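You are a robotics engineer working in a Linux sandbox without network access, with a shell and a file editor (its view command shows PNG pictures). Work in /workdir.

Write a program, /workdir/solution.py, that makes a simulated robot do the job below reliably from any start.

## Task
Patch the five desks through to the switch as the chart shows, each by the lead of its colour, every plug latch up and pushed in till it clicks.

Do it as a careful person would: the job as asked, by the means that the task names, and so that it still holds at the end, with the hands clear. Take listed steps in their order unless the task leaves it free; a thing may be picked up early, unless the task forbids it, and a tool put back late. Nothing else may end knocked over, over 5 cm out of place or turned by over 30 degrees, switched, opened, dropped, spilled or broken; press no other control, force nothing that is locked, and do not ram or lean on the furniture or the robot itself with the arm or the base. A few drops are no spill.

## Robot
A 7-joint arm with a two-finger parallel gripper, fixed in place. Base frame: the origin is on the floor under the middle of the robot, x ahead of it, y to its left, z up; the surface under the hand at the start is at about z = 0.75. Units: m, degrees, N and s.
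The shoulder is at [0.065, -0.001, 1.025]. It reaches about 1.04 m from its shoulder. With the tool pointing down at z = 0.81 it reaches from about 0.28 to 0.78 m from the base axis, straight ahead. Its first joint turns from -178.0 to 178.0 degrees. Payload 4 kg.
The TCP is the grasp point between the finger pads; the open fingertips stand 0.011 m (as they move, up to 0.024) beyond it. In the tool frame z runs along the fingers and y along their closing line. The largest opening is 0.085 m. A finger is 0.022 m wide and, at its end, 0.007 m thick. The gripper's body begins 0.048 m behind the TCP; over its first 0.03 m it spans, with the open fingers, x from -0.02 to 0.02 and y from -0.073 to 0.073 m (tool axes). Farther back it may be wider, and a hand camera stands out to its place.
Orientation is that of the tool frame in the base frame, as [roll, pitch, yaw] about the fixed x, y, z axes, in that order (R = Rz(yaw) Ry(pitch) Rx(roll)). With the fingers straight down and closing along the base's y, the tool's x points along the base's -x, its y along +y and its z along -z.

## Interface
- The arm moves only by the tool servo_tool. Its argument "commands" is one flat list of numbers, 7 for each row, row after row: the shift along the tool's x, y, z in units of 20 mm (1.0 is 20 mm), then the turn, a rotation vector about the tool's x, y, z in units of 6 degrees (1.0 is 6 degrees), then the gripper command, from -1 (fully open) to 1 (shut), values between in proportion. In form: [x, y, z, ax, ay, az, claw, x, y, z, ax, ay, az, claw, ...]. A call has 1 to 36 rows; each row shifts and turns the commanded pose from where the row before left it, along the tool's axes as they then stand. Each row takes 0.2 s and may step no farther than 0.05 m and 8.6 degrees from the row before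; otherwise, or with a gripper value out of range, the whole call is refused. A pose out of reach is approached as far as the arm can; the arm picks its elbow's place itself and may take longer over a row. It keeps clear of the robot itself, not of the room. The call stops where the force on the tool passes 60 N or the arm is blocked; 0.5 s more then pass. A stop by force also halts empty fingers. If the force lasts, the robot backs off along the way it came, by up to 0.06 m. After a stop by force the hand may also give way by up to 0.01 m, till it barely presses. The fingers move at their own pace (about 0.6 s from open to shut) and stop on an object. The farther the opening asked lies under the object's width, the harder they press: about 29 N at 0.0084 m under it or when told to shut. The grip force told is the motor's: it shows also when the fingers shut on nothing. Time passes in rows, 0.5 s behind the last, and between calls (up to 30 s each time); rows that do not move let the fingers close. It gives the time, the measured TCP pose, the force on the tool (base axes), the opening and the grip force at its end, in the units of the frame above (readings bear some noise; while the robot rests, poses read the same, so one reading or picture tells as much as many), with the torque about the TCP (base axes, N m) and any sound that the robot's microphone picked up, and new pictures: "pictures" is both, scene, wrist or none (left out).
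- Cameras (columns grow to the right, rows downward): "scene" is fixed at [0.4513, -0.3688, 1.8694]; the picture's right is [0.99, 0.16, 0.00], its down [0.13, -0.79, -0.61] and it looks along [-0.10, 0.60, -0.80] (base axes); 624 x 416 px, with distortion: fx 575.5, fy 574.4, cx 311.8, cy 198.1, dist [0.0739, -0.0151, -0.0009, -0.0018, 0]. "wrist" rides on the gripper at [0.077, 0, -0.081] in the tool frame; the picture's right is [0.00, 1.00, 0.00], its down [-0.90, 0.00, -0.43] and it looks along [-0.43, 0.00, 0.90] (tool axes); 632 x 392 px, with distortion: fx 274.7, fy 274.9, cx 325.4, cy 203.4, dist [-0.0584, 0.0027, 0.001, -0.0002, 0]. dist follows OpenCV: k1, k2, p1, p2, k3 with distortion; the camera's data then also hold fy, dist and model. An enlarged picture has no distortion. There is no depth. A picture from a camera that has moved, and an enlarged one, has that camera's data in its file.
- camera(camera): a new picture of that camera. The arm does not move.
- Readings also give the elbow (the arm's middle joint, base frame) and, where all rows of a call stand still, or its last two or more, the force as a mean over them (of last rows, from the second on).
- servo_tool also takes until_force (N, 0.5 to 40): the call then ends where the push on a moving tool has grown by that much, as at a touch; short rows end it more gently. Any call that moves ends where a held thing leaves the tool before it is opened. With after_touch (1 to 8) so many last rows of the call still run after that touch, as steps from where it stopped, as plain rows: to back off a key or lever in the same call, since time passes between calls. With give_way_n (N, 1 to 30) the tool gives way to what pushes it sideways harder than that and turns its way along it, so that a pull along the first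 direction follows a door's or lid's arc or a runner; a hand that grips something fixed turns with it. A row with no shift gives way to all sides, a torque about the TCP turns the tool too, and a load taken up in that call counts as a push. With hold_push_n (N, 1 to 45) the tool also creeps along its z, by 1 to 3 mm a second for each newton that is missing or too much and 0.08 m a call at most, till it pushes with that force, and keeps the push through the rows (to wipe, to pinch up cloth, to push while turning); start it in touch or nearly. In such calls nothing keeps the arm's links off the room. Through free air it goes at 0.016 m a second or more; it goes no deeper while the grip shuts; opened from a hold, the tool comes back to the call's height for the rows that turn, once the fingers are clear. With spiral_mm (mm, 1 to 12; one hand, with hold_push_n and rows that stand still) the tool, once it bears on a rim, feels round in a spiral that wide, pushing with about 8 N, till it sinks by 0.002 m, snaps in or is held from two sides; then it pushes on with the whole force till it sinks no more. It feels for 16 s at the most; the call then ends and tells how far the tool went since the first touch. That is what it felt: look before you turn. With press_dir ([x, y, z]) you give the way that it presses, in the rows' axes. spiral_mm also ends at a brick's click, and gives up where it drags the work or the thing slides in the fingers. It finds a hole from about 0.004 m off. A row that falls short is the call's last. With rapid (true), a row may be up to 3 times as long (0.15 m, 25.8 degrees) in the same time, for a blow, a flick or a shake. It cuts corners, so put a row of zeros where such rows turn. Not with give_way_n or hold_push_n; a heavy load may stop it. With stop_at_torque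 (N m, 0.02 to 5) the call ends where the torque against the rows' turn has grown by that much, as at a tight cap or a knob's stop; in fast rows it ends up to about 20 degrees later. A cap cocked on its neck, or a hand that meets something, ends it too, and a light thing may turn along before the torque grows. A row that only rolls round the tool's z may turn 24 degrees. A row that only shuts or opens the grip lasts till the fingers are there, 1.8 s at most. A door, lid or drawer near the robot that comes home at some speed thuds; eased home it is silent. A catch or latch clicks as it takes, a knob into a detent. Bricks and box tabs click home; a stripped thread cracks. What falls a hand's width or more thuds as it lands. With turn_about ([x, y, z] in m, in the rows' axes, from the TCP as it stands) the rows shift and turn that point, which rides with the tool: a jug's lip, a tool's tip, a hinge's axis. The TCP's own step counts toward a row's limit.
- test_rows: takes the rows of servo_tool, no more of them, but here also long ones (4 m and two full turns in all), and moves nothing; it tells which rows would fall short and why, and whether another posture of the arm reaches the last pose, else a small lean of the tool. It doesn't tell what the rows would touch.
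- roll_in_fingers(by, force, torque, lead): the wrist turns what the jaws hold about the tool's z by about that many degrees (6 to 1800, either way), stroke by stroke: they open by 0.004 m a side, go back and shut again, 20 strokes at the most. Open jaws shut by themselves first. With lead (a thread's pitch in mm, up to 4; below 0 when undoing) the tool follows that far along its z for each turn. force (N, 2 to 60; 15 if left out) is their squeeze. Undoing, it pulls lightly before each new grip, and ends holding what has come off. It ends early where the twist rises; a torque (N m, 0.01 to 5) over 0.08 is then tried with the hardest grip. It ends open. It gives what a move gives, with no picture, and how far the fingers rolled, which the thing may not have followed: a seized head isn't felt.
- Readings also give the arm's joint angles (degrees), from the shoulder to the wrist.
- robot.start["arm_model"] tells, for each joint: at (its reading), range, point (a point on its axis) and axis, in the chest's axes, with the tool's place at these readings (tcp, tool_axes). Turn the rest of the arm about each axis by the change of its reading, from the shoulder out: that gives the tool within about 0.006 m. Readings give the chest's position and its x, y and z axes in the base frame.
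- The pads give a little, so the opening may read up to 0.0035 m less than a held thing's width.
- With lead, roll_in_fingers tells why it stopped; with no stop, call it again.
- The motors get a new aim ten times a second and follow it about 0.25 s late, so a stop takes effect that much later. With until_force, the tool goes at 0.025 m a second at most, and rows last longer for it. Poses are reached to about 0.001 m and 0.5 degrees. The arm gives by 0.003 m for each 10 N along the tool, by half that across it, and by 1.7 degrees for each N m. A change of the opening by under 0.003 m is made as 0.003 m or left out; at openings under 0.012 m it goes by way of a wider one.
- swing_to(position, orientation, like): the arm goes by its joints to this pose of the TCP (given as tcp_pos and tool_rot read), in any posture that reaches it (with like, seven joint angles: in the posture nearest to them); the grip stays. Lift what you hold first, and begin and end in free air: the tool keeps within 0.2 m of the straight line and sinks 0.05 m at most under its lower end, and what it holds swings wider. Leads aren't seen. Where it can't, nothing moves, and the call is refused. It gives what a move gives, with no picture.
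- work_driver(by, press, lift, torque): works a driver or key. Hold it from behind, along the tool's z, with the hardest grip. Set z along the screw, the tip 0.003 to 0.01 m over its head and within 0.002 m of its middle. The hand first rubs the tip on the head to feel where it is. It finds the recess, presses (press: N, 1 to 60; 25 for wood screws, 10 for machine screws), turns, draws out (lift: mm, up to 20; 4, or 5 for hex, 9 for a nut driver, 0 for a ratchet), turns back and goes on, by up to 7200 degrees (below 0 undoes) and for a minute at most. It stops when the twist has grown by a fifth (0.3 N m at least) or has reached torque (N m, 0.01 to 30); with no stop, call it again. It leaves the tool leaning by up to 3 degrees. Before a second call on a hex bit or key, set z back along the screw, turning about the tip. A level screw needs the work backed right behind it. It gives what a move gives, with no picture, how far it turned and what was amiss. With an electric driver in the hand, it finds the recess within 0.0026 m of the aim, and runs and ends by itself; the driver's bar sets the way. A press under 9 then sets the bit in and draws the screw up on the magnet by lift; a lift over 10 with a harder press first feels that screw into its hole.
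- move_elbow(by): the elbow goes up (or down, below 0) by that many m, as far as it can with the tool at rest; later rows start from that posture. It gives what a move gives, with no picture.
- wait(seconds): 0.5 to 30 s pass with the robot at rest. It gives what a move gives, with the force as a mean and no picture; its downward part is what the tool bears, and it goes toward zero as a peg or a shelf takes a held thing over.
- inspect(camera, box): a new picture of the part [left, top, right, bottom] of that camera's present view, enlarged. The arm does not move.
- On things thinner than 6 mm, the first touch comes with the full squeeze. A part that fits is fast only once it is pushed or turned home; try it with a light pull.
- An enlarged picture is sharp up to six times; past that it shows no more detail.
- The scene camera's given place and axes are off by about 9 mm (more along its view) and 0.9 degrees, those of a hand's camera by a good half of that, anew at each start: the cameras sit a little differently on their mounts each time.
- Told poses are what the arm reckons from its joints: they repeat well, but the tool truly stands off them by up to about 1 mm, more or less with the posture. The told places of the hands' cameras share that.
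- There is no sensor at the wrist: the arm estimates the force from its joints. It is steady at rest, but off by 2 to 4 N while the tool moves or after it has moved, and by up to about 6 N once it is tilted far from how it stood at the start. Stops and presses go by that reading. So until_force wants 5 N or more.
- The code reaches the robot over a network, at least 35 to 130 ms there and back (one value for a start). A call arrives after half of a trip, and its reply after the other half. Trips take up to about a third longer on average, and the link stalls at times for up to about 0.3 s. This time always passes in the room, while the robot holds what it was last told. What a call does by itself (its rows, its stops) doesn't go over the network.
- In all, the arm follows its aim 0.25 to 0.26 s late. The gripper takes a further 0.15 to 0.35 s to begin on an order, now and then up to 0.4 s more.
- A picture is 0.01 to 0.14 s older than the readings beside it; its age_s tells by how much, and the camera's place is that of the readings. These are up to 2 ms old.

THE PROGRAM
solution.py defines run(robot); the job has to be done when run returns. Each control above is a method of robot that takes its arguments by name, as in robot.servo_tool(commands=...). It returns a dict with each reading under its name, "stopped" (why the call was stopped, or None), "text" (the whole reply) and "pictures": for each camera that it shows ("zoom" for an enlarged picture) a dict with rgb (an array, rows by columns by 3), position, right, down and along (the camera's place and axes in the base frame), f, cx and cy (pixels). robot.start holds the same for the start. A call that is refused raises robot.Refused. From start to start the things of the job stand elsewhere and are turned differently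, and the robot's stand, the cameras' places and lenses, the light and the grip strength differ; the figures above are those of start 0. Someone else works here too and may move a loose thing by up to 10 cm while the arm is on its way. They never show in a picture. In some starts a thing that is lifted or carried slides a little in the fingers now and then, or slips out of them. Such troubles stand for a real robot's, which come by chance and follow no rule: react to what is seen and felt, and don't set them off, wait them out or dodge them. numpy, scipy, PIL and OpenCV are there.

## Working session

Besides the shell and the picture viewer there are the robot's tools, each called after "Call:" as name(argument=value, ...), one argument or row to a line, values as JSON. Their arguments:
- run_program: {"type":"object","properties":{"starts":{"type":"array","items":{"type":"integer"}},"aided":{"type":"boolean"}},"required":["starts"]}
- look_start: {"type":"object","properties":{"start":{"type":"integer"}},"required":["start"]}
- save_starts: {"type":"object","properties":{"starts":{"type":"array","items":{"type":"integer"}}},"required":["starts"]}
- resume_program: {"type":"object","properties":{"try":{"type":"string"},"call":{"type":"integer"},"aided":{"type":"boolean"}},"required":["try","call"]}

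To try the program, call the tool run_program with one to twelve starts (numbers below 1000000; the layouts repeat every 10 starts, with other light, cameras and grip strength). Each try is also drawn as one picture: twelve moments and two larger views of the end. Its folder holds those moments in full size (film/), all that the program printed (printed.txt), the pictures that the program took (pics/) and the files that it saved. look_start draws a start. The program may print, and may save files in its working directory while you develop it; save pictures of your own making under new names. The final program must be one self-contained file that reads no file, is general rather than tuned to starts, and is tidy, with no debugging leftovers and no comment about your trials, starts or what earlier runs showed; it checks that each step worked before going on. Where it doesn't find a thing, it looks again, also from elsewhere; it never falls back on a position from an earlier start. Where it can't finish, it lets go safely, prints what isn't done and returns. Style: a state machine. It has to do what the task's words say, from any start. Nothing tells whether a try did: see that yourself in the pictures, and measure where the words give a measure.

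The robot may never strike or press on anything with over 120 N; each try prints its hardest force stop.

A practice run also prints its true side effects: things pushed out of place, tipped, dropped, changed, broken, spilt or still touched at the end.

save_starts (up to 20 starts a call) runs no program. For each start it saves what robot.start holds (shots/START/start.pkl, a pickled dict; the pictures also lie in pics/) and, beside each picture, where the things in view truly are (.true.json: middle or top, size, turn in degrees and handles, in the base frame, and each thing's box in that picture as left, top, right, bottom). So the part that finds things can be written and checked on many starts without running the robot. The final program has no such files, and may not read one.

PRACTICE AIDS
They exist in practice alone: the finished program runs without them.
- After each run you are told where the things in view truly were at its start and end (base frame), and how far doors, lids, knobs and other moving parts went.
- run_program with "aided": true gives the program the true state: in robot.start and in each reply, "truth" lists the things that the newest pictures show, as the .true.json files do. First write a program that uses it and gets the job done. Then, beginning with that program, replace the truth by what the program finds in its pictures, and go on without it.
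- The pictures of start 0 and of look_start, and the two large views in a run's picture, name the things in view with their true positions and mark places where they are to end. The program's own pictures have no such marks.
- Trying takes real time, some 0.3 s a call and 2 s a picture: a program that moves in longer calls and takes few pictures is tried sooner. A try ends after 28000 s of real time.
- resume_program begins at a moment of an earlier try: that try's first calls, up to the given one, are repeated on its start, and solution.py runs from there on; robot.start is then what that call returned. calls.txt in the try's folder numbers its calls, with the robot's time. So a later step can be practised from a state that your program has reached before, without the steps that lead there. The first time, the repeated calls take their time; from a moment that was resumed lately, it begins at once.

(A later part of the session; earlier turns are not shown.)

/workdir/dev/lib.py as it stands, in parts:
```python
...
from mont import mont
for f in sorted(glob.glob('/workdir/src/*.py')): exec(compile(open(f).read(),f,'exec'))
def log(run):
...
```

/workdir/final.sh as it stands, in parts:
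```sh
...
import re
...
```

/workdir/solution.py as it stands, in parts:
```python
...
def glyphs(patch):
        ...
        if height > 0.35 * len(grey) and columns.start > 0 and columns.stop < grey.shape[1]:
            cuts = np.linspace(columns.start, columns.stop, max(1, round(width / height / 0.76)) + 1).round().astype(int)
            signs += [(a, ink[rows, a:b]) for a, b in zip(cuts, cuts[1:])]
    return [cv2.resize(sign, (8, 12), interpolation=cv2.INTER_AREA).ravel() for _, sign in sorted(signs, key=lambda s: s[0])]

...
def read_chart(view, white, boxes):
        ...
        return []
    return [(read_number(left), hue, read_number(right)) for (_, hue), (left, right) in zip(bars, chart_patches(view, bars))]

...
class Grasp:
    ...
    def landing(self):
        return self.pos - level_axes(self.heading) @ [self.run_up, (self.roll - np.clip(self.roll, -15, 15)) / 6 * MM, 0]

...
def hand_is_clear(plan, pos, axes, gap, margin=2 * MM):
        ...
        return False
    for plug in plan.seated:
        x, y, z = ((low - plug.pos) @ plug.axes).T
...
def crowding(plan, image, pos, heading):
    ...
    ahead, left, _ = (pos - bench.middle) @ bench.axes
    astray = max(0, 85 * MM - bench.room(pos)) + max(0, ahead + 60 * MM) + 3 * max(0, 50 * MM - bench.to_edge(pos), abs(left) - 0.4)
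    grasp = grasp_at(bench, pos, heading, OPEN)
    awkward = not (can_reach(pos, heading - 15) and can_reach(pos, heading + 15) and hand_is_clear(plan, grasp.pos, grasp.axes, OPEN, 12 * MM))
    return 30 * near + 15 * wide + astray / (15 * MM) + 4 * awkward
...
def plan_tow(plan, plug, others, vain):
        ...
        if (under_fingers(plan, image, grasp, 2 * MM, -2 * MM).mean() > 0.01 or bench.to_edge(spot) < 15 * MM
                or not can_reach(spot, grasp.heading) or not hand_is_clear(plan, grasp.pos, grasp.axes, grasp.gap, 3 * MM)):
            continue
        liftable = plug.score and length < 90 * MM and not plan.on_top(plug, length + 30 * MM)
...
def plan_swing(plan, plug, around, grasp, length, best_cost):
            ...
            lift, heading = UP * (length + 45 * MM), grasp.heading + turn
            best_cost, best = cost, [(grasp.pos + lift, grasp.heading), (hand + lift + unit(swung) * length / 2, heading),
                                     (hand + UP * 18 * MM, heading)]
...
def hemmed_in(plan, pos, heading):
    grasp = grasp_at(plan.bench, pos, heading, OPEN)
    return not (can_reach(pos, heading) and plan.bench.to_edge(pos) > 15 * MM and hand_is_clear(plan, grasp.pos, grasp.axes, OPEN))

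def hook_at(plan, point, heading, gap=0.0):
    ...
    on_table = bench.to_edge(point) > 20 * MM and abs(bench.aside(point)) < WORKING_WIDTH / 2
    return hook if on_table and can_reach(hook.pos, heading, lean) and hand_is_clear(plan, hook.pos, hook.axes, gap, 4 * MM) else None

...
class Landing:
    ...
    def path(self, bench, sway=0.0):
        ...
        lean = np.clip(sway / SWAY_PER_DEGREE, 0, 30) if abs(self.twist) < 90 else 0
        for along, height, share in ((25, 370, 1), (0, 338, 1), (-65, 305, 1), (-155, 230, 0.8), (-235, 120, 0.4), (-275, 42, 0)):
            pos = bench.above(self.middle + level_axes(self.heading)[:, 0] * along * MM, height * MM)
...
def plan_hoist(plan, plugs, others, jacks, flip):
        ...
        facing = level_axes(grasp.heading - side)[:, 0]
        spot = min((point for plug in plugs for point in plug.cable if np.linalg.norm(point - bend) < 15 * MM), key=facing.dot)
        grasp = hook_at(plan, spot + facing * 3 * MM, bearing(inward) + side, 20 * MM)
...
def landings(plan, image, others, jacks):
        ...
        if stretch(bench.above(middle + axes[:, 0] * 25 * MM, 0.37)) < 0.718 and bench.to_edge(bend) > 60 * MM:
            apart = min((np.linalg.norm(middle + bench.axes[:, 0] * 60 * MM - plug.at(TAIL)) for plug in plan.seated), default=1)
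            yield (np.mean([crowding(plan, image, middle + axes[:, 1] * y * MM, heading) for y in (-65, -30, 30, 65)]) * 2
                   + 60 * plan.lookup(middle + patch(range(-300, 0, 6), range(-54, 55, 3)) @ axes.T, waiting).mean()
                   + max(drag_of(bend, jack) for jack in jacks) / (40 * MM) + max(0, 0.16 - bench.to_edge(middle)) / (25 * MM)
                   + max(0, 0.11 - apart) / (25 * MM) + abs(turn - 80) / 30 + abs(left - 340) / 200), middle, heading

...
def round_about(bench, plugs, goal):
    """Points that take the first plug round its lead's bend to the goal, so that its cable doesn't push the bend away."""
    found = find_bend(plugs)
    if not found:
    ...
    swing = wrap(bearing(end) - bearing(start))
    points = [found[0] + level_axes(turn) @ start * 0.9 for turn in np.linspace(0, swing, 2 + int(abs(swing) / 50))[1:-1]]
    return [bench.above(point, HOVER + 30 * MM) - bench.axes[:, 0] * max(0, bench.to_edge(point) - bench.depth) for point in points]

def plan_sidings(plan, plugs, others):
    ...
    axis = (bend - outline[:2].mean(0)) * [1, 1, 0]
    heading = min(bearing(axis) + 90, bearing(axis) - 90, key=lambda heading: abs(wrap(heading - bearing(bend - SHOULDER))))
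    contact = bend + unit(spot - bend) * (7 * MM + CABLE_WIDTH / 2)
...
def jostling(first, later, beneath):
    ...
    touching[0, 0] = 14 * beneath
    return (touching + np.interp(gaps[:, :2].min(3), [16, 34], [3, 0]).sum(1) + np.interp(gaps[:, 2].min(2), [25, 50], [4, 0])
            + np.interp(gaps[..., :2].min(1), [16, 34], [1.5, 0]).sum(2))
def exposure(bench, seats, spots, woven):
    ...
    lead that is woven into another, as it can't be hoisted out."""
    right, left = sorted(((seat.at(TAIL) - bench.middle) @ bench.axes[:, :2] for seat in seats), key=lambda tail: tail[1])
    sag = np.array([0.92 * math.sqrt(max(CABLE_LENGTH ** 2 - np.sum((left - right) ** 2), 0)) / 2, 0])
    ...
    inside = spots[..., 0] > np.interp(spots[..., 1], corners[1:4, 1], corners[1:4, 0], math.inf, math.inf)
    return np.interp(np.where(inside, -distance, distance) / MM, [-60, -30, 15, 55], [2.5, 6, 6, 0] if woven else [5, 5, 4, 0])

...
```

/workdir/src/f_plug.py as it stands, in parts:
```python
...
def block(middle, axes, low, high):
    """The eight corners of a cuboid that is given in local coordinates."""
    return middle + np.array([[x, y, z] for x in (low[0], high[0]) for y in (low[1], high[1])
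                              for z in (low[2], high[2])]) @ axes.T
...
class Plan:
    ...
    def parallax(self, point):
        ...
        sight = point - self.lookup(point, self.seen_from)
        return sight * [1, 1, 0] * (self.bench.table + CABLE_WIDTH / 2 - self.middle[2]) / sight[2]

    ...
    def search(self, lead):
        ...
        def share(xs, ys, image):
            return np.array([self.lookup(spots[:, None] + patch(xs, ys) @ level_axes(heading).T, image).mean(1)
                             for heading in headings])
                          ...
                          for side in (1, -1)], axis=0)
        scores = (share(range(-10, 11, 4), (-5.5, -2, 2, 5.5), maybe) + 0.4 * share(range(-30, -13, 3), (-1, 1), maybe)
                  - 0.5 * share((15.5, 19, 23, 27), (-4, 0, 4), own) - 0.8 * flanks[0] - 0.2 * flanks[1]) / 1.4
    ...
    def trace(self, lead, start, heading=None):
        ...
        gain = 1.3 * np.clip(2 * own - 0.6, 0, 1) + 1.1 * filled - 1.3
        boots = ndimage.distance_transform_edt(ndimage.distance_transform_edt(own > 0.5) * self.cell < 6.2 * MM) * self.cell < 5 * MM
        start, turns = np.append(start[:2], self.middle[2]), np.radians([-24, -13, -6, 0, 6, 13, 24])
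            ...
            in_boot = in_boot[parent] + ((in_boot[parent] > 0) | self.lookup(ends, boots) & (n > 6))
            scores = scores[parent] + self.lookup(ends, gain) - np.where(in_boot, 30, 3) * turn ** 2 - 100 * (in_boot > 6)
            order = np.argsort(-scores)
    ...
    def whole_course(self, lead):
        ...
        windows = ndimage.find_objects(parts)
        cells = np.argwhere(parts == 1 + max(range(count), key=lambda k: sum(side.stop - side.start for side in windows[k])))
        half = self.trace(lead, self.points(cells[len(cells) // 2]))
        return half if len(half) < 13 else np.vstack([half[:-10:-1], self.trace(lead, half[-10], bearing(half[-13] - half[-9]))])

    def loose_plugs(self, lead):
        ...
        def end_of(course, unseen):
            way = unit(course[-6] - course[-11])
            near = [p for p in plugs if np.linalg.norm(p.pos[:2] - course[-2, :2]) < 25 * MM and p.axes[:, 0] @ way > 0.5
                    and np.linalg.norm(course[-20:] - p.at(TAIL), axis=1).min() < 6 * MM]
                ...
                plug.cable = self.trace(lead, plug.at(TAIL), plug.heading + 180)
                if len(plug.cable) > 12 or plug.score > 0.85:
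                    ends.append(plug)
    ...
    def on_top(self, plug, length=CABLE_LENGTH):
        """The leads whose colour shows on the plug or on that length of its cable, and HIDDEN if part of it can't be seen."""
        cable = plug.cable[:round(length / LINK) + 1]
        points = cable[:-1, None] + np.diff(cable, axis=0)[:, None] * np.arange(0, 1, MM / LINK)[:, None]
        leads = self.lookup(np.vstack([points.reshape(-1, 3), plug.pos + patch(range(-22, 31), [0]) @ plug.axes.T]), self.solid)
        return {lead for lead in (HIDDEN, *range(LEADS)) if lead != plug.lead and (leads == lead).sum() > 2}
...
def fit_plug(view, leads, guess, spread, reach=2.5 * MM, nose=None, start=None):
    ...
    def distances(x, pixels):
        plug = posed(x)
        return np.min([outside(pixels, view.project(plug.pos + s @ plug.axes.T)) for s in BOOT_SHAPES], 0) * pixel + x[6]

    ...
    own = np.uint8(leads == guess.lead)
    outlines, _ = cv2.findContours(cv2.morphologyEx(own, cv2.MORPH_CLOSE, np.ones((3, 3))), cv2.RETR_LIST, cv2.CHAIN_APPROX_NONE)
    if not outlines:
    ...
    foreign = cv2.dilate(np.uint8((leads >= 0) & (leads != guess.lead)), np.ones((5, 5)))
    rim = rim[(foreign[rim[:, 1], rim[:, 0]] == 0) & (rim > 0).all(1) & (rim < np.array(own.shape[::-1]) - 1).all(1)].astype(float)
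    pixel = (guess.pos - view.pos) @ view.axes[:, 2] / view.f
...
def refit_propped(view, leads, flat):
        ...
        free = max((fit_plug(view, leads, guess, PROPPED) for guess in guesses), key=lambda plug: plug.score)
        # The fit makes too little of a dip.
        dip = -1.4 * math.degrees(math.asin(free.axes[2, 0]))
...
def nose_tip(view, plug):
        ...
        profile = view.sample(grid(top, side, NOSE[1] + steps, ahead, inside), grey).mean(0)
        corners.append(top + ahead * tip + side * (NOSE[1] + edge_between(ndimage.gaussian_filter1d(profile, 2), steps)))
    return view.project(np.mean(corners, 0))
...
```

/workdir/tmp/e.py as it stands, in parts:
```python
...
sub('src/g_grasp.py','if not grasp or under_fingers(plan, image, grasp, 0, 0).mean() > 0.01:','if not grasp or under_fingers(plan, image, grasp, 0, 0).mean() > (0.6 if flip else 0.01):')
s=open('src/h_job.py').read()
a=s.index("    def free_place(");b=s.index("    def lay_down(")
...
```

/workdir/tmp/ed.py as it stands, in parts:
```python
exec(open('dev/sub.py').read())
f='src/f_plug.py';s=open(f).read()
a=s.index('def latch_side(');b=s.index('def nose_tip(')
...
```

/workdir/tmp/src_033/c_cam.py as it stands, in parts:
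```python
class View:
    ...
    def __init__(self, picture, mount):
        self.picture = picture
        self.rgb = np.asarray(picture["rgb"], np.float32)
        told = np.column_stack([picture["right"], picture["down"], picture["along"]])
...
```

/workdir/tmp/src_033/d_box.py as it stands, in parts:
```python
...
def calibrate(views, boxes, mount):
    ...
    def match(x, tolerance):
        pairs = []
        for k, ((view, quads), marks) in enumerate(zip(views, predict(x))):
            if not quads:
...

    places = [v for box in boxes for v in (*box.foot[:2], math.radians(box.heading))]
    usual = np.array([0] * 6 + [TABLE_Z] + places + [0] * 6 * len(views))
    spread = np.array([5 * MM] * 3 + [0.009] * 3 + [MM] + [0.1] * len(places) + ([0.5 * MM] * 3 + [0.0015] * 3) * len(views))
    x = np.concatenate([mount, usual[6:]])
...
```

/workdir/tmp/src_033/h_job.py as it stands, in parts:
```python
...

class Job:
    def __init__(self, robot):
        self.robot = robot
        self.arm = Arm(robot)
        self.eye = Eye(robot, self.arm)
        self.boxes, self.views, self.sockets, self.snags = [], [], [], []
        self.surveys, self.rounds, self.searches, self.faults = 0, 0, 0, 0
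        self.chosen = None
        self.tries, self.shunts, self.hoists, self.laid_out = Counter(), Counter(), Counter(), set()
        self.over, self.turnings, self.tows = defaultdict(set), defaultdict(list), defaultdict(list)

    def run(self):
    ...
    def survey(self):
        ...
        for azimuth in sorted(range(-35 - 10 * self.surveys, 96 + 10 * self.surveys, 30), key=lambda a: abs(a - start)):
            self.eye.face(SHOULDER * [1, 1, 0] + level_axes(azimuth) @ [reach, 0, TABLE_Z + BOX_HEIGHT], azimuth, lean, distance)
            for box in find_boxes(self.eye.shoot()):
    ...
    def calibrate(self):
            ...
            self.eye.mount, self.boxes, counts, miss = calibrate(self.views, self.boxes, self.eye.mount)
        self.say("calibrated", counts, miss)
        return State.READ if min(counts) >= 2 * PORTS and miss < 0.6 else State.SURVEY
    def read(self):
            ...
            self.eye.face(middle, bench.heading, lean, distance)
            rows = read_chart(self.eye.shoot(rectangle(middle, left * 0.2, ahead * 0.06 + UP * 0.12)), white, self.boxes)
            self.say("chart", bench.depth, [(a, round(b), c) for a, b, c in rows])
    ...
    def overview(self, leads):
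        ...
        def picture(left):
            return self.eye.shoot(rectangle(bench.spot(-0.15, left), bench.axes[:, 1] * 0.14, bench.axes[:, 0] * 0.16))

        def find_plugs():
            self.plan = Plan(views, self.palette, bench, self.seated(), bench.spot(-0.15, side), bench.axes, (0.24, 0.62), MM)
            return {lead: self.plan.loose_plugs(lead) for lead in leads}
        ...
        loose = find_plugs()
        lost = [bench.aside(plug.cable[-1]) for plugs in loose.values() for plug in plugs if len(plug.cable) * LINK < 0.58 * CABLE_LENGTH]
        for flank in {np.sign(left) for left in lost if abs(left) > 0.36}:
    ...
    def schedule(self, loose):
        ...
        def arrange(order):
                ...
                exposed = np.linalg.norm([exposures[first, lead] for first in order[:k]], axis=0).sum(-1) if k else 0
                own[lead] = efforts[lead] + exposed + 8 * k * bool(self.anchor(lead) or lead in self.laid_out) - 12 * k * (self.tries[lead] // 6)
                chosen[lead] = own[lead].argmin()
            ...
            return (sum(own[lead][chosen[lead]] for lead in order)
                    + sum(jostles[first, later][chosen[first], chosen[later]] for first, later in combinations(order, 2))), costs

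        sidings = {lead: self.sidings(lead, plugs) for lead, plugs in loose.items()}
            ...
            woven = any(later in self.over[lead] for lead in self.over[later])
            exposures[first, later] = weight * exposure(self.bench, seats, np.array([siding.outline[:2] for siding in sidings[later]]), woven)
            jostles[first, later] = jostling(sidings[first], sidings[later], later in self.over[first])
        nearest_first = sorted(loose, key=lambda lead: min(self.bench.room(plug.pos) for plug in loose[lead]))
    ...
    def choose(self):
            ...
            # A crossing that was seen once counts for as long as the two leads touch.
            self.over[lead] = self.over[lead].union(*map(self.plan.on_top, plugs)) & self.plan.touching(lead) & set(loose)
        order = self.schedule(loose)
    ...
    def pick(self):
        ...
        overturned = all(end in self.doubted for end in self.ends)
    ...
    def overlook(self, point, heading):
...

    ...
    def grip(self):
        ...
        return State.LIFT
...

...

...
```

```bash
cd /workdir && cp solution.py tmp/clean_before.py && cat > /tmp/e7.py <<'EOF'
import glob
F={f:open(f).read() for f in glob.glob('src/*.py')}
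def brk(key,*marks):
    """break the line holding key before each mark, aligned with the open bracket"""
    hits=[(f,l) for f,s in F.items() for l in s.split('\n') if key in l and len(l)>120 and 'self.say' not in l]
    assert len(hits)==1,(key,len(hits))
    f,line=hits[0];cur=line;out=[];stack=[]
    for m in marks:
        if isinstance(m,tuple):
            assert cur.count(m[0])>=1,(key,m);cur=cur.replace(m[0],m[0]+'(',1)
            cur=cur[:-1]+'):' if cur.endswith(':') else cur+')';continue
        assert cur.count(' '+m)==1,(key,m,cur.count(' '+m));i=cur.index(' '+m)
        for k,c in enumerate(cur[:i]):
            if c in '([{': stack.append(k)
            elif c in ')]}': stack.pop()
        ind=stack[-1]+1
        if cur.lstrip().startswith('if (') and len(stack)==1: ind+=4
        out.append(cur[:i]);cur=' '*ind+cur[i+1:]
    F[f]=F[f].replace(line,'\n'.join(out+[cur]))
def rep(old,new):
    hits=[f for f,s in F.items() if old in s];assert len(hits)==1 and F[hits[0]].count(old)==1,old
    F[hits[0]]=F[hits[0]].replace(old,new)
brk('spread = np.array([5','+ ([0.5 * MM]')
brk('cuts = np.linspace','max(1, round')
brk('return [cv2.resize(sign','for _, sign')
brk('return [(read_number(left)','for (_, hue)')
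brk('boots = ndimage',('boots = ',),'* self.cell < 5 * MM')
brk('scores = scores[parent]',('scores = ',),'- 100 *')
brk('cells = np.argwhere(parts == 1','key=lambda')
brk('return half if',('return ',),'else np.vstack')
brk('near = [p for p in plugs','and p.axes[:, 0] @ way')
rep('''        """The leads whose colour shows on the plug or on that length of its cable, and HIDDEN if part of it can't be seen."""''','''        """The leads whose colour shows on the plug or on that length of its cable, and HIDDEN if
        part of it can't be seen."""''')
brk('leads = self.lookup(np.vstack','self.solid)')
brk('return np.min([outside','for s in BOOT')
brk('outlines, _ = cv2.findContours(cv2.morph','cv2.RETR_LIST')
brk('rim = rim[(foreign','& (rim > 0)')
brk('corners.append(top','+ side *')
brk('return self.pos - level_axes','(self.roll - np.clip')
brk('astray = max',('astray = ',),'+ 3 * max')
brk('awkward = not','and hand_is_clear')
brk('or not can_reach(spot, grasp.heading) or not'  ) if 0 else rep('or not can_reach(spot, grasp.heading) or not hand_is_clear','or not can_reach(spot, grasp.heading)\n                or not hand_is_clear')
brk('best_cost, best = cost, [(grasp.pos + lift','(hand + lift')
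brk('return not (can_reach(pos, heading) and plan','and hand_is_clear')
brk('return hook if on_table',('return ',),'and hand_is_clear')
brk('for along, height, share in','(-155, 230')
brk('spot = min((point for plug','key=facing')
brk('apart = min(','for plug in plan.seated')
brk('yield (np.mean([crowding','for y in')
rep('/ (40 * MM) + max(0, 0.16','/ (40 * MM)\n                   + max(0, 0.16')
rep('''    """Points that take the first plug round its lead's bend to the goal, so that its cable doesn't push the bend away."""''','''    """Points that take the first plug round its lead's bend to the goal, so that its cable doesn't
    push the bend away."""''')
brk('points = [found[0] + level_axes','for turn in')
brk('return [bench.above(point, HOVER + 30','for point in points')
brk('heading = min(bearing(axis) + 90','key=lambda')
brk('return (touching + np.interp','+ np.interp(gaps[:, 2]')
brk('right, left = sorted','key=lambda')
brk('return np.interp(np.where(inside','[2.5, 6')
brk('self.eye.face(SHOULDER','azimuth, lean, distance')
brk('rows = read_chart(self','white, self.boxes')
brk('self.plan = Plan(views','bench.spot(-0.15')
brk('lost = [bench.aside','if len(plug.cable)')
brk('own[lead] = efforts',('own[lead] = ',),'- 12 * k')
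rep('''[chosen[first], chosen[later]] for first, later in combinations''','''[chosen[first], chosen[later]]
                          for first, later in combinations''')
brk('self.over[lead] = self.over[lead].union',('self.over[lead] = ',),'& self.plan.touching')
brk('if bend and self.hoists',('if ',),'and (dragged')
brk('return self.eye.stance(point, heading, lean','(self.bench.table')
brk('self.askew = min(','key=lambda')
brk('if not self.lead_through([(self.bench.above',('if ',),'or self.arm.gap')
rep('arm.heading + turn / 2), (last,','arm.heading + turn / 2),\n                (last,')
brk('back = bench.above(arm.aim - unit','HOVER + rise')
brk('if abs(pitch - self.socket.lean)',('if ',),'or not hand_is_clear')
brk('[NOSE[0] - SEATED, -0.03, 8 * MM]','[0.06, 0.03, 0.03]')
brk('places = bench.spot(0',('places = ',),'+ patch(')
brk('risk = edge is not None','- np.linalg.norm(pos - edge)')
brk('strain = max(0, wrist','0.3 - np.linalg')
rep('''/ 0.08 + abs(turned - heading) / 50
                    + risk''','''/ 0.08
                    + abs(turned - heading) / 50 + risk''')
for f,s in F.items(): open(f,'w').write(s)
EOF
python3 /tmp/e7.py && ./final.sh && python3 - <<'EOF'
import ast
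def d(f):
    t=ast.parse(open(f).read())
    for n in ast.walk(t):
        if isinstance(n,ast.Constant) and isinstance(n.value,str): n.value=' '.join(n.value.split())
    return ast.dump(t)
print('same tree',d('/workdir/solution.py')==d('/workdir/tmp/clean_before.py'))
EOF
cat > /tmp/e8.py <<'EOF'
exec(open('dev/sub.py').read())
sub('src/h_job.py','''            exposures[first, later] = weight * exposure(self.bench, seats, np.array([siding.outline[:2] for siding in sidings[later]]), woven)
''','''            spots = np.array([siding.outline[:2] for siding in sidings[later]])
            exposures[first, later] = weight * exposure(self.bench, seats, spots, woven)
''')
sub('src/h_job.py','''        self.boxes, self.views, self.sockets, self.snags = [], [], [], []
        self.surveys, self.rounds, self.searches, self.faults = 0, 0, 0, 0
        self.chosen = None
        self.tries, self.shunts, self.hoists, self.laid_out = Counter(), Counter(), Counter(), set()
        self.over, self.turnings, self.tows = defaultdict(set), defaultdict(list), defaultdict(list)
''','''        # The scene.  `over` has, for each lead, the leads that lie across it.
        self.bench = self.palette = self.plan = None
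        self.boxes, self.views, self.sockets, self.loose, self.over = [], [], [], [], defaultdict(set)
        # What has been tried so far.
        self.surveys, self.rounds, self.searches, self.faults, self.misses = 0, 0, 0, 0, 0
        self.tries, self.shunts, self.hoists, self.laid_out = Counter(), Counter(), Counter(), set()
        self.snags, self.turnings, self.tows = [], defaultdict(list), defaultdict(list)
        # This round's lead, and how it is to be moved.
        self.pairs, self.ends, self.others, self.doubted = [], [], [], []
        self.move = self.hoisting = self.landing = None
        # This round's plug: as seen from afar and from near, how it lies, how it is held and where it goes.
        self.chosen = self.plug = None
        self.roll, self.dip, self.covered, self.pinned = 0.0, 0.0, False, False
        self.grasps, self.grasp, self.held, self.askew = [], None, None, 0
        self.socket = self.jack = self.sight = None
''')
sub('src/h_job.py','''class Job:
''','''class Job:
    """The state machine: each state is the method of its name, which returns the next state."""

''')
sub('src/c_cam.py','''        self.picture = picture
''','')
sub('src/d_box.py','for k, ((view, quads), marks)','for k, ((_, quads), marks)')
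sub('src/f_plug.py','# The fit makes too little of a dip.','# Seen from above a dip hardly shows, so the fit understates it.')
EOF
python3 /tmp/e8.py && ./final.sh; awk 'length>120{print NR": "$0}' solution.py; grep -n "\.picture\b" dev/hook.py dev/trace.py dev/lib.py; diff tmp/clean_before.py solution.py | grep '^>' | cut -c3- | head -130
```

```text
same tree True
        for k, ((_, quads), marks) in enumerate(zip(views, predict(x))):
    spread = np.array([5 * MM] * 3 + [0.009] * 3 + [MM] + [0.1] * len(places)
                      + ([0.5 * MM] * 3 + [0.0015] * 3) * len(views))
            cuts = np.linspace(columns.start, columns.stop,
                               max(1, round(width / height / 0.76)) + 1).round().astype(int)
    return [cv2.resize(sign, (8, 12), interpolation=cv2.INTER_AREA).ravel()
            for _, sign in sorted(signs, key=lambda s: s[0])]
    return [(read_number(left), hue, read_number(right))
            for (_, hue), (left, right) in zip(bars, chart_patches(view, bars))]
        boots = (ndimage.distance_transform_edt(ndimage.distance_transform_edt(own > 0.5) * self.cell < 6.2 * MM)
                 * self.cell < 5 * MM)
            scores = (scores[parent] + self.lookup(ends, gain) - np.where(in_boot, 30, 3) * turn ** 2
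                      - 100 * (in_boot > 6))
        cells = np.argwhere(parts == 1 + max(range(count),
                                             key=lambda k: sum(side.stop - side.start for side in windows[k])))
        return (half if len(half) < 13
                else np.vstack([half[:-10:-1], self.trace(lead, half[-10], bearing(half[-13] - half[-9]))]))
            near = [p for p in plugs if np.linalg.norm(p.pos[:2] - course[-2, :2]) < 25 * MM
                    and p.axes[:, 0] @ way > 0.5
        """The leads whose colour shows on the plug or on that length of its cable, and HIDDEN if
        part of it can't be seen."""
        leads = self.lookup(np.vstack([points.reshape(-1, 3), plug.pos + patch(range(-22, 31), [0]) @ plug.axes.T]),
                            self.solid)
        return np.min([outside(pixels, view.project(plug.pos + s @ plug.axes.T))
                       for s in BOOT_SHAPES], 0) * pixel + x[6]
    outlines, _ = cv2.findContours(cv2.morphologyEx(own, cv2.MORPH_CLOSE, np.ones((3, 3))),
                                   cv2.RETR_LIST, cv2.CHAIN_APPROX_NONE)
    rim = rim[(foreign[rim[:, 1], rim[:, 0]] == 0)
              & (rim > 0).all(1) & (rim < np.array(own.shape[::-1]) - 1).all(1)].astype(float)
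        # Seen from above a dip hardly shows, so the fit understates it.
        corners.append(top + ahead * tip
                       + side * (NOSE[1] + edge_between(ndimage.gaussian_filter1d(profile, 2), steps)))
        return self.pos - level_axes(self.heading) @ [self.run_up,
                                                      (self.roll - np.clip(self.roll, -15, 15)) / 6 * MM, 0]
    astray = (max(0, 85 * MM - bench.room(pos)) + max(0, ahead + 60 * MM)
              + 3 * max(0, 50 * MM - bench.to_edge(pos), abs(left) - 0.4))
    awkward = not (can_reach(pos, heading - 15) and can_reach(pos, heading + 15)
                   and hand_is_clear(plan, grasp.pos, grasp.axes, OPEN, 12 * MM))
                or not can_reach(spot, grasp.heading)
                or not hand_is_clear(plan, grasp.pos, grasp.axes, grasp.gap, 3 * MM)):
            best_cost, best = cost, [(grasp.pos + lift, grasp.heading),
                                     (hand + lift + unit(swung) * length / 2, heading),
    return not (can_reach(pos, heading) and plan.bench.to_edge(pos) > 15 * MM
                and hand_is_clear(plan, grasp.pos, grasp.axes, OPEN))
    return (hook if on_table and can_reach(hook.pos, heading, lean)
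            and hand_is_clear(plan, hook.pos, hook.axes, gap, 4 * MM) else None)
        for along, height, share in ((25, 370, 1), (0, 338, 1), (-65, 305, 1),
                                     (-155, 230, 0.8), (-235, 120, 0.4), (-275, 42, 0)):
        spot = min((point for plug in plugs for point in plug.cable if np.linalg.norm(point - bend) < 15 * MM),
                   key=facing.dot)
            apart = min((np.linalg.norm(middle + bench.axes[:, 0] * 60 * MM - plug.at(TAIL))
                         for plug in plan.seated), default=1)
            yield (np.mean([crowding(plan, image, middle + axes[:, 1] * y * MM, heading)
                            for y in (-65, -30, 30, 65)]) * 2
                   + max(drag_of(bend, jack) for jack in jacks) / (40 * MM)
                   + max(0, 0.16 - bench.to_edge(middle)) / (25 * MM)
    """Points that take the first plug round its lead's bend to the goal, so that its cable doesn't
    push the bend away."""
    points = [found[0] + level_axes(turn) @ start * 0.9
              for turn in np.linspace(0, swing, 2 + int(abs(swing) / 50))[1:-1]]
    return [bench.above(point, HOVER + 30 * MM) - bench.axes[:, 0] * max(0, bench.to_edge(point) - bench.depth)
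            for point in points]
    heading = min(bearing(axis) + 90, bearing(axis) - 90,
                  key=lambda heading: abs(wrap(heading - bearing(bend - SHOULDER))))
    return (touching + np.interp(gaps[:, :2].min(3), [16, 34], [3, 0]).sum(1)
            + np.interp(gaps[:, 2].min(2), [25, 50], [4, 0])
    right, left = sorted(((seat.at(TAIL) - bench.middle) @ bench.axes[:, :2] for seat in seats),
                         key=lambda tail: tail[1])
    return np.interp(np.where(inside, -distance, distance) / MM, [-60, -30, 15, 55],
                     [2.5, 6, 6, 0] if woven else [5, 5, 4, 0])
    """The state machine: each state is the method of its name, which returns the next state."""

        # The scene.  `over` has, for each lead, the leads that lie across it.
        self.bench = self.palette = self.plan = None
        self.boxes, self.views, self.sockets, self.loose, self.over = [], [], [], [], defaultdict(set)
        # What has been tried so far.
        self.surveys, self.rounds, self.searches, self.faults, self.misses = 0, 0, 0, 0, 0
        self.snags, self.turnings, self.tows = [], defaultdict(list), defaultdict(list)
        # This round's lead, and how it is to be moved.
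        self.pairs, self.ends, self.others, self.doubted = [], [], [], []
        self.move = self.hoisting = self.landing = None
        # This round's plug: as seen from afar and from near, how it lies, how it is held and where it goes.
        self.chosen = self.plug = None
        self.roll, self.dip, self.covered, self.pinned = 0.0, 0.0, False, False
        self.grasps, self.grasp, self.held, self.askew = [], None, None, 0
        self.socket = self.jack = self.sight = None
            self.eye.face(SHOULDER * [1, 1, 0] + level_axes(azimuth) @ [reach, 0, TABLE_Z + BOX_HEIGHT],
                          azimuth, lean, distance)
            rows = read_chart(self.eye.shoot(rectangle(middle, left * 0.2, ahead * 0.06 + UP * 0.12)),
                              white, self.boxes)
            self.plan = Plan(views, self.palette, bench, self.seated(),
                             bench.spot(-0.15, side), bench.axes, (0.24, 0.62), MM)
        lost = [bench.aside(plug.cable[-1]) for plugs in loose.values() for plug in plugs
                if len(plug.cable) * LINK < 0.58 * CABLE_LENGTH]
                own[lead] = (efforts[lead] + exposed + 8 * k * bool(self.anchor(lead) or lead in self.laid_out)
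                             - 12 * k * (self.tries[lead] // 6))
                    + sum(jostles[first, later][chosen[first], chosen[later]]
                          for first, later in combinations(order, 2))), costs
            spots = np.array([siding.outline[:2] for siding in sidings[later]])
            exposures[first, later] = weight * exposure(self.bench, seats, spots, woven)
            self.over[lead] = (self.over[lead].union(*map(self.plan.on_top, plugs))
                               & self.plan.touching(lead) & set(loose))
        if (bend and self.hoists[lead] < MAX_HOISTS
                and (dragged or overturned or self.failures(plug) and not self.over[lead])):
        return self.eye.stance(point, heading, lean,
                               (self.bench.table + 0.196 - point[2]) / math.cos(math.radians(10 + lean)), 10)
        self.askew = min((90, -90) if on_its_side else (0, 180),
                         key=lambda askew: abs(wrap(grasp.roll + askew - self.roll)))
        if (not self.lead_through([(self.bench.above(self.arm.aim, HOVER), self.arm.heading)], 16)
                or self.arm.gap < BOOT[2]):
                (anchor + left * side * 0.1 - ahead * 0.15 + UP * 0.38, arm.heading + turn / 2),
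                (last, arm.heading + turn)]
            back = bench.above(arm.aim - unit((pos - arm.aim) * [1, 1, 0]) * 0.05 - bench.axes[:, 0] * 0.03,
                               HOVER + rise)
        if (abs(pitch - self.socket.lean) > 17
                or not hand_is_clear(self.plan, *self.pose_at(SEATED - 4 * MM), arm.gap, 0)):
            paint_hull(leads, view.project(block(seat.pos, seat.axes, [NOSE[0] - SEATED, -0.03, 8 * MM],
                                                 [0.06, 0.03, 0.03])), BARE)
        places = (bench.spot(0, bench.aside(near), BOOT[2])
                  + patch(-np.array(fronts), range(-126, 127, 14)) @ bench.axes.T)
                risk = edge is not None and max(0, np.linalg.norm(self.chosen.pos - edge) + 0.05
                                                - np.linalg.norm(pos - edge)) / (5 * MM)
            strain = max(0, wrist @ bench.axes[:, 0] - 0.1, wrist[:2] @ unit((pos - SHOULDER)[:2]) - 0.13,
                         0.3 - np.linalg.norm(pos + wrist - SHOULDER))
            return (crowding(self.plan, image, pos, turned) + np.linalg.norm((pos - near)[:2]) / 0.08
                    + abs(turned - heading) / 50 + risk + strain / (5 * MM))
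```

```bash
cd /workdir && cp -r src tmp/src_034 && cp solution.py tmp/final_034.py && md5sum solution.py && grep -n "open(\|truth\|pickle\|import os" solution.py; ls runs | sed 's/.*start//' | sort -n | uniq | awk '$1>282' | tr '\n' ' '
```

```text
e697aa994481ed6cd6446eb5092ac51c  solution.py
1003 1008 
```

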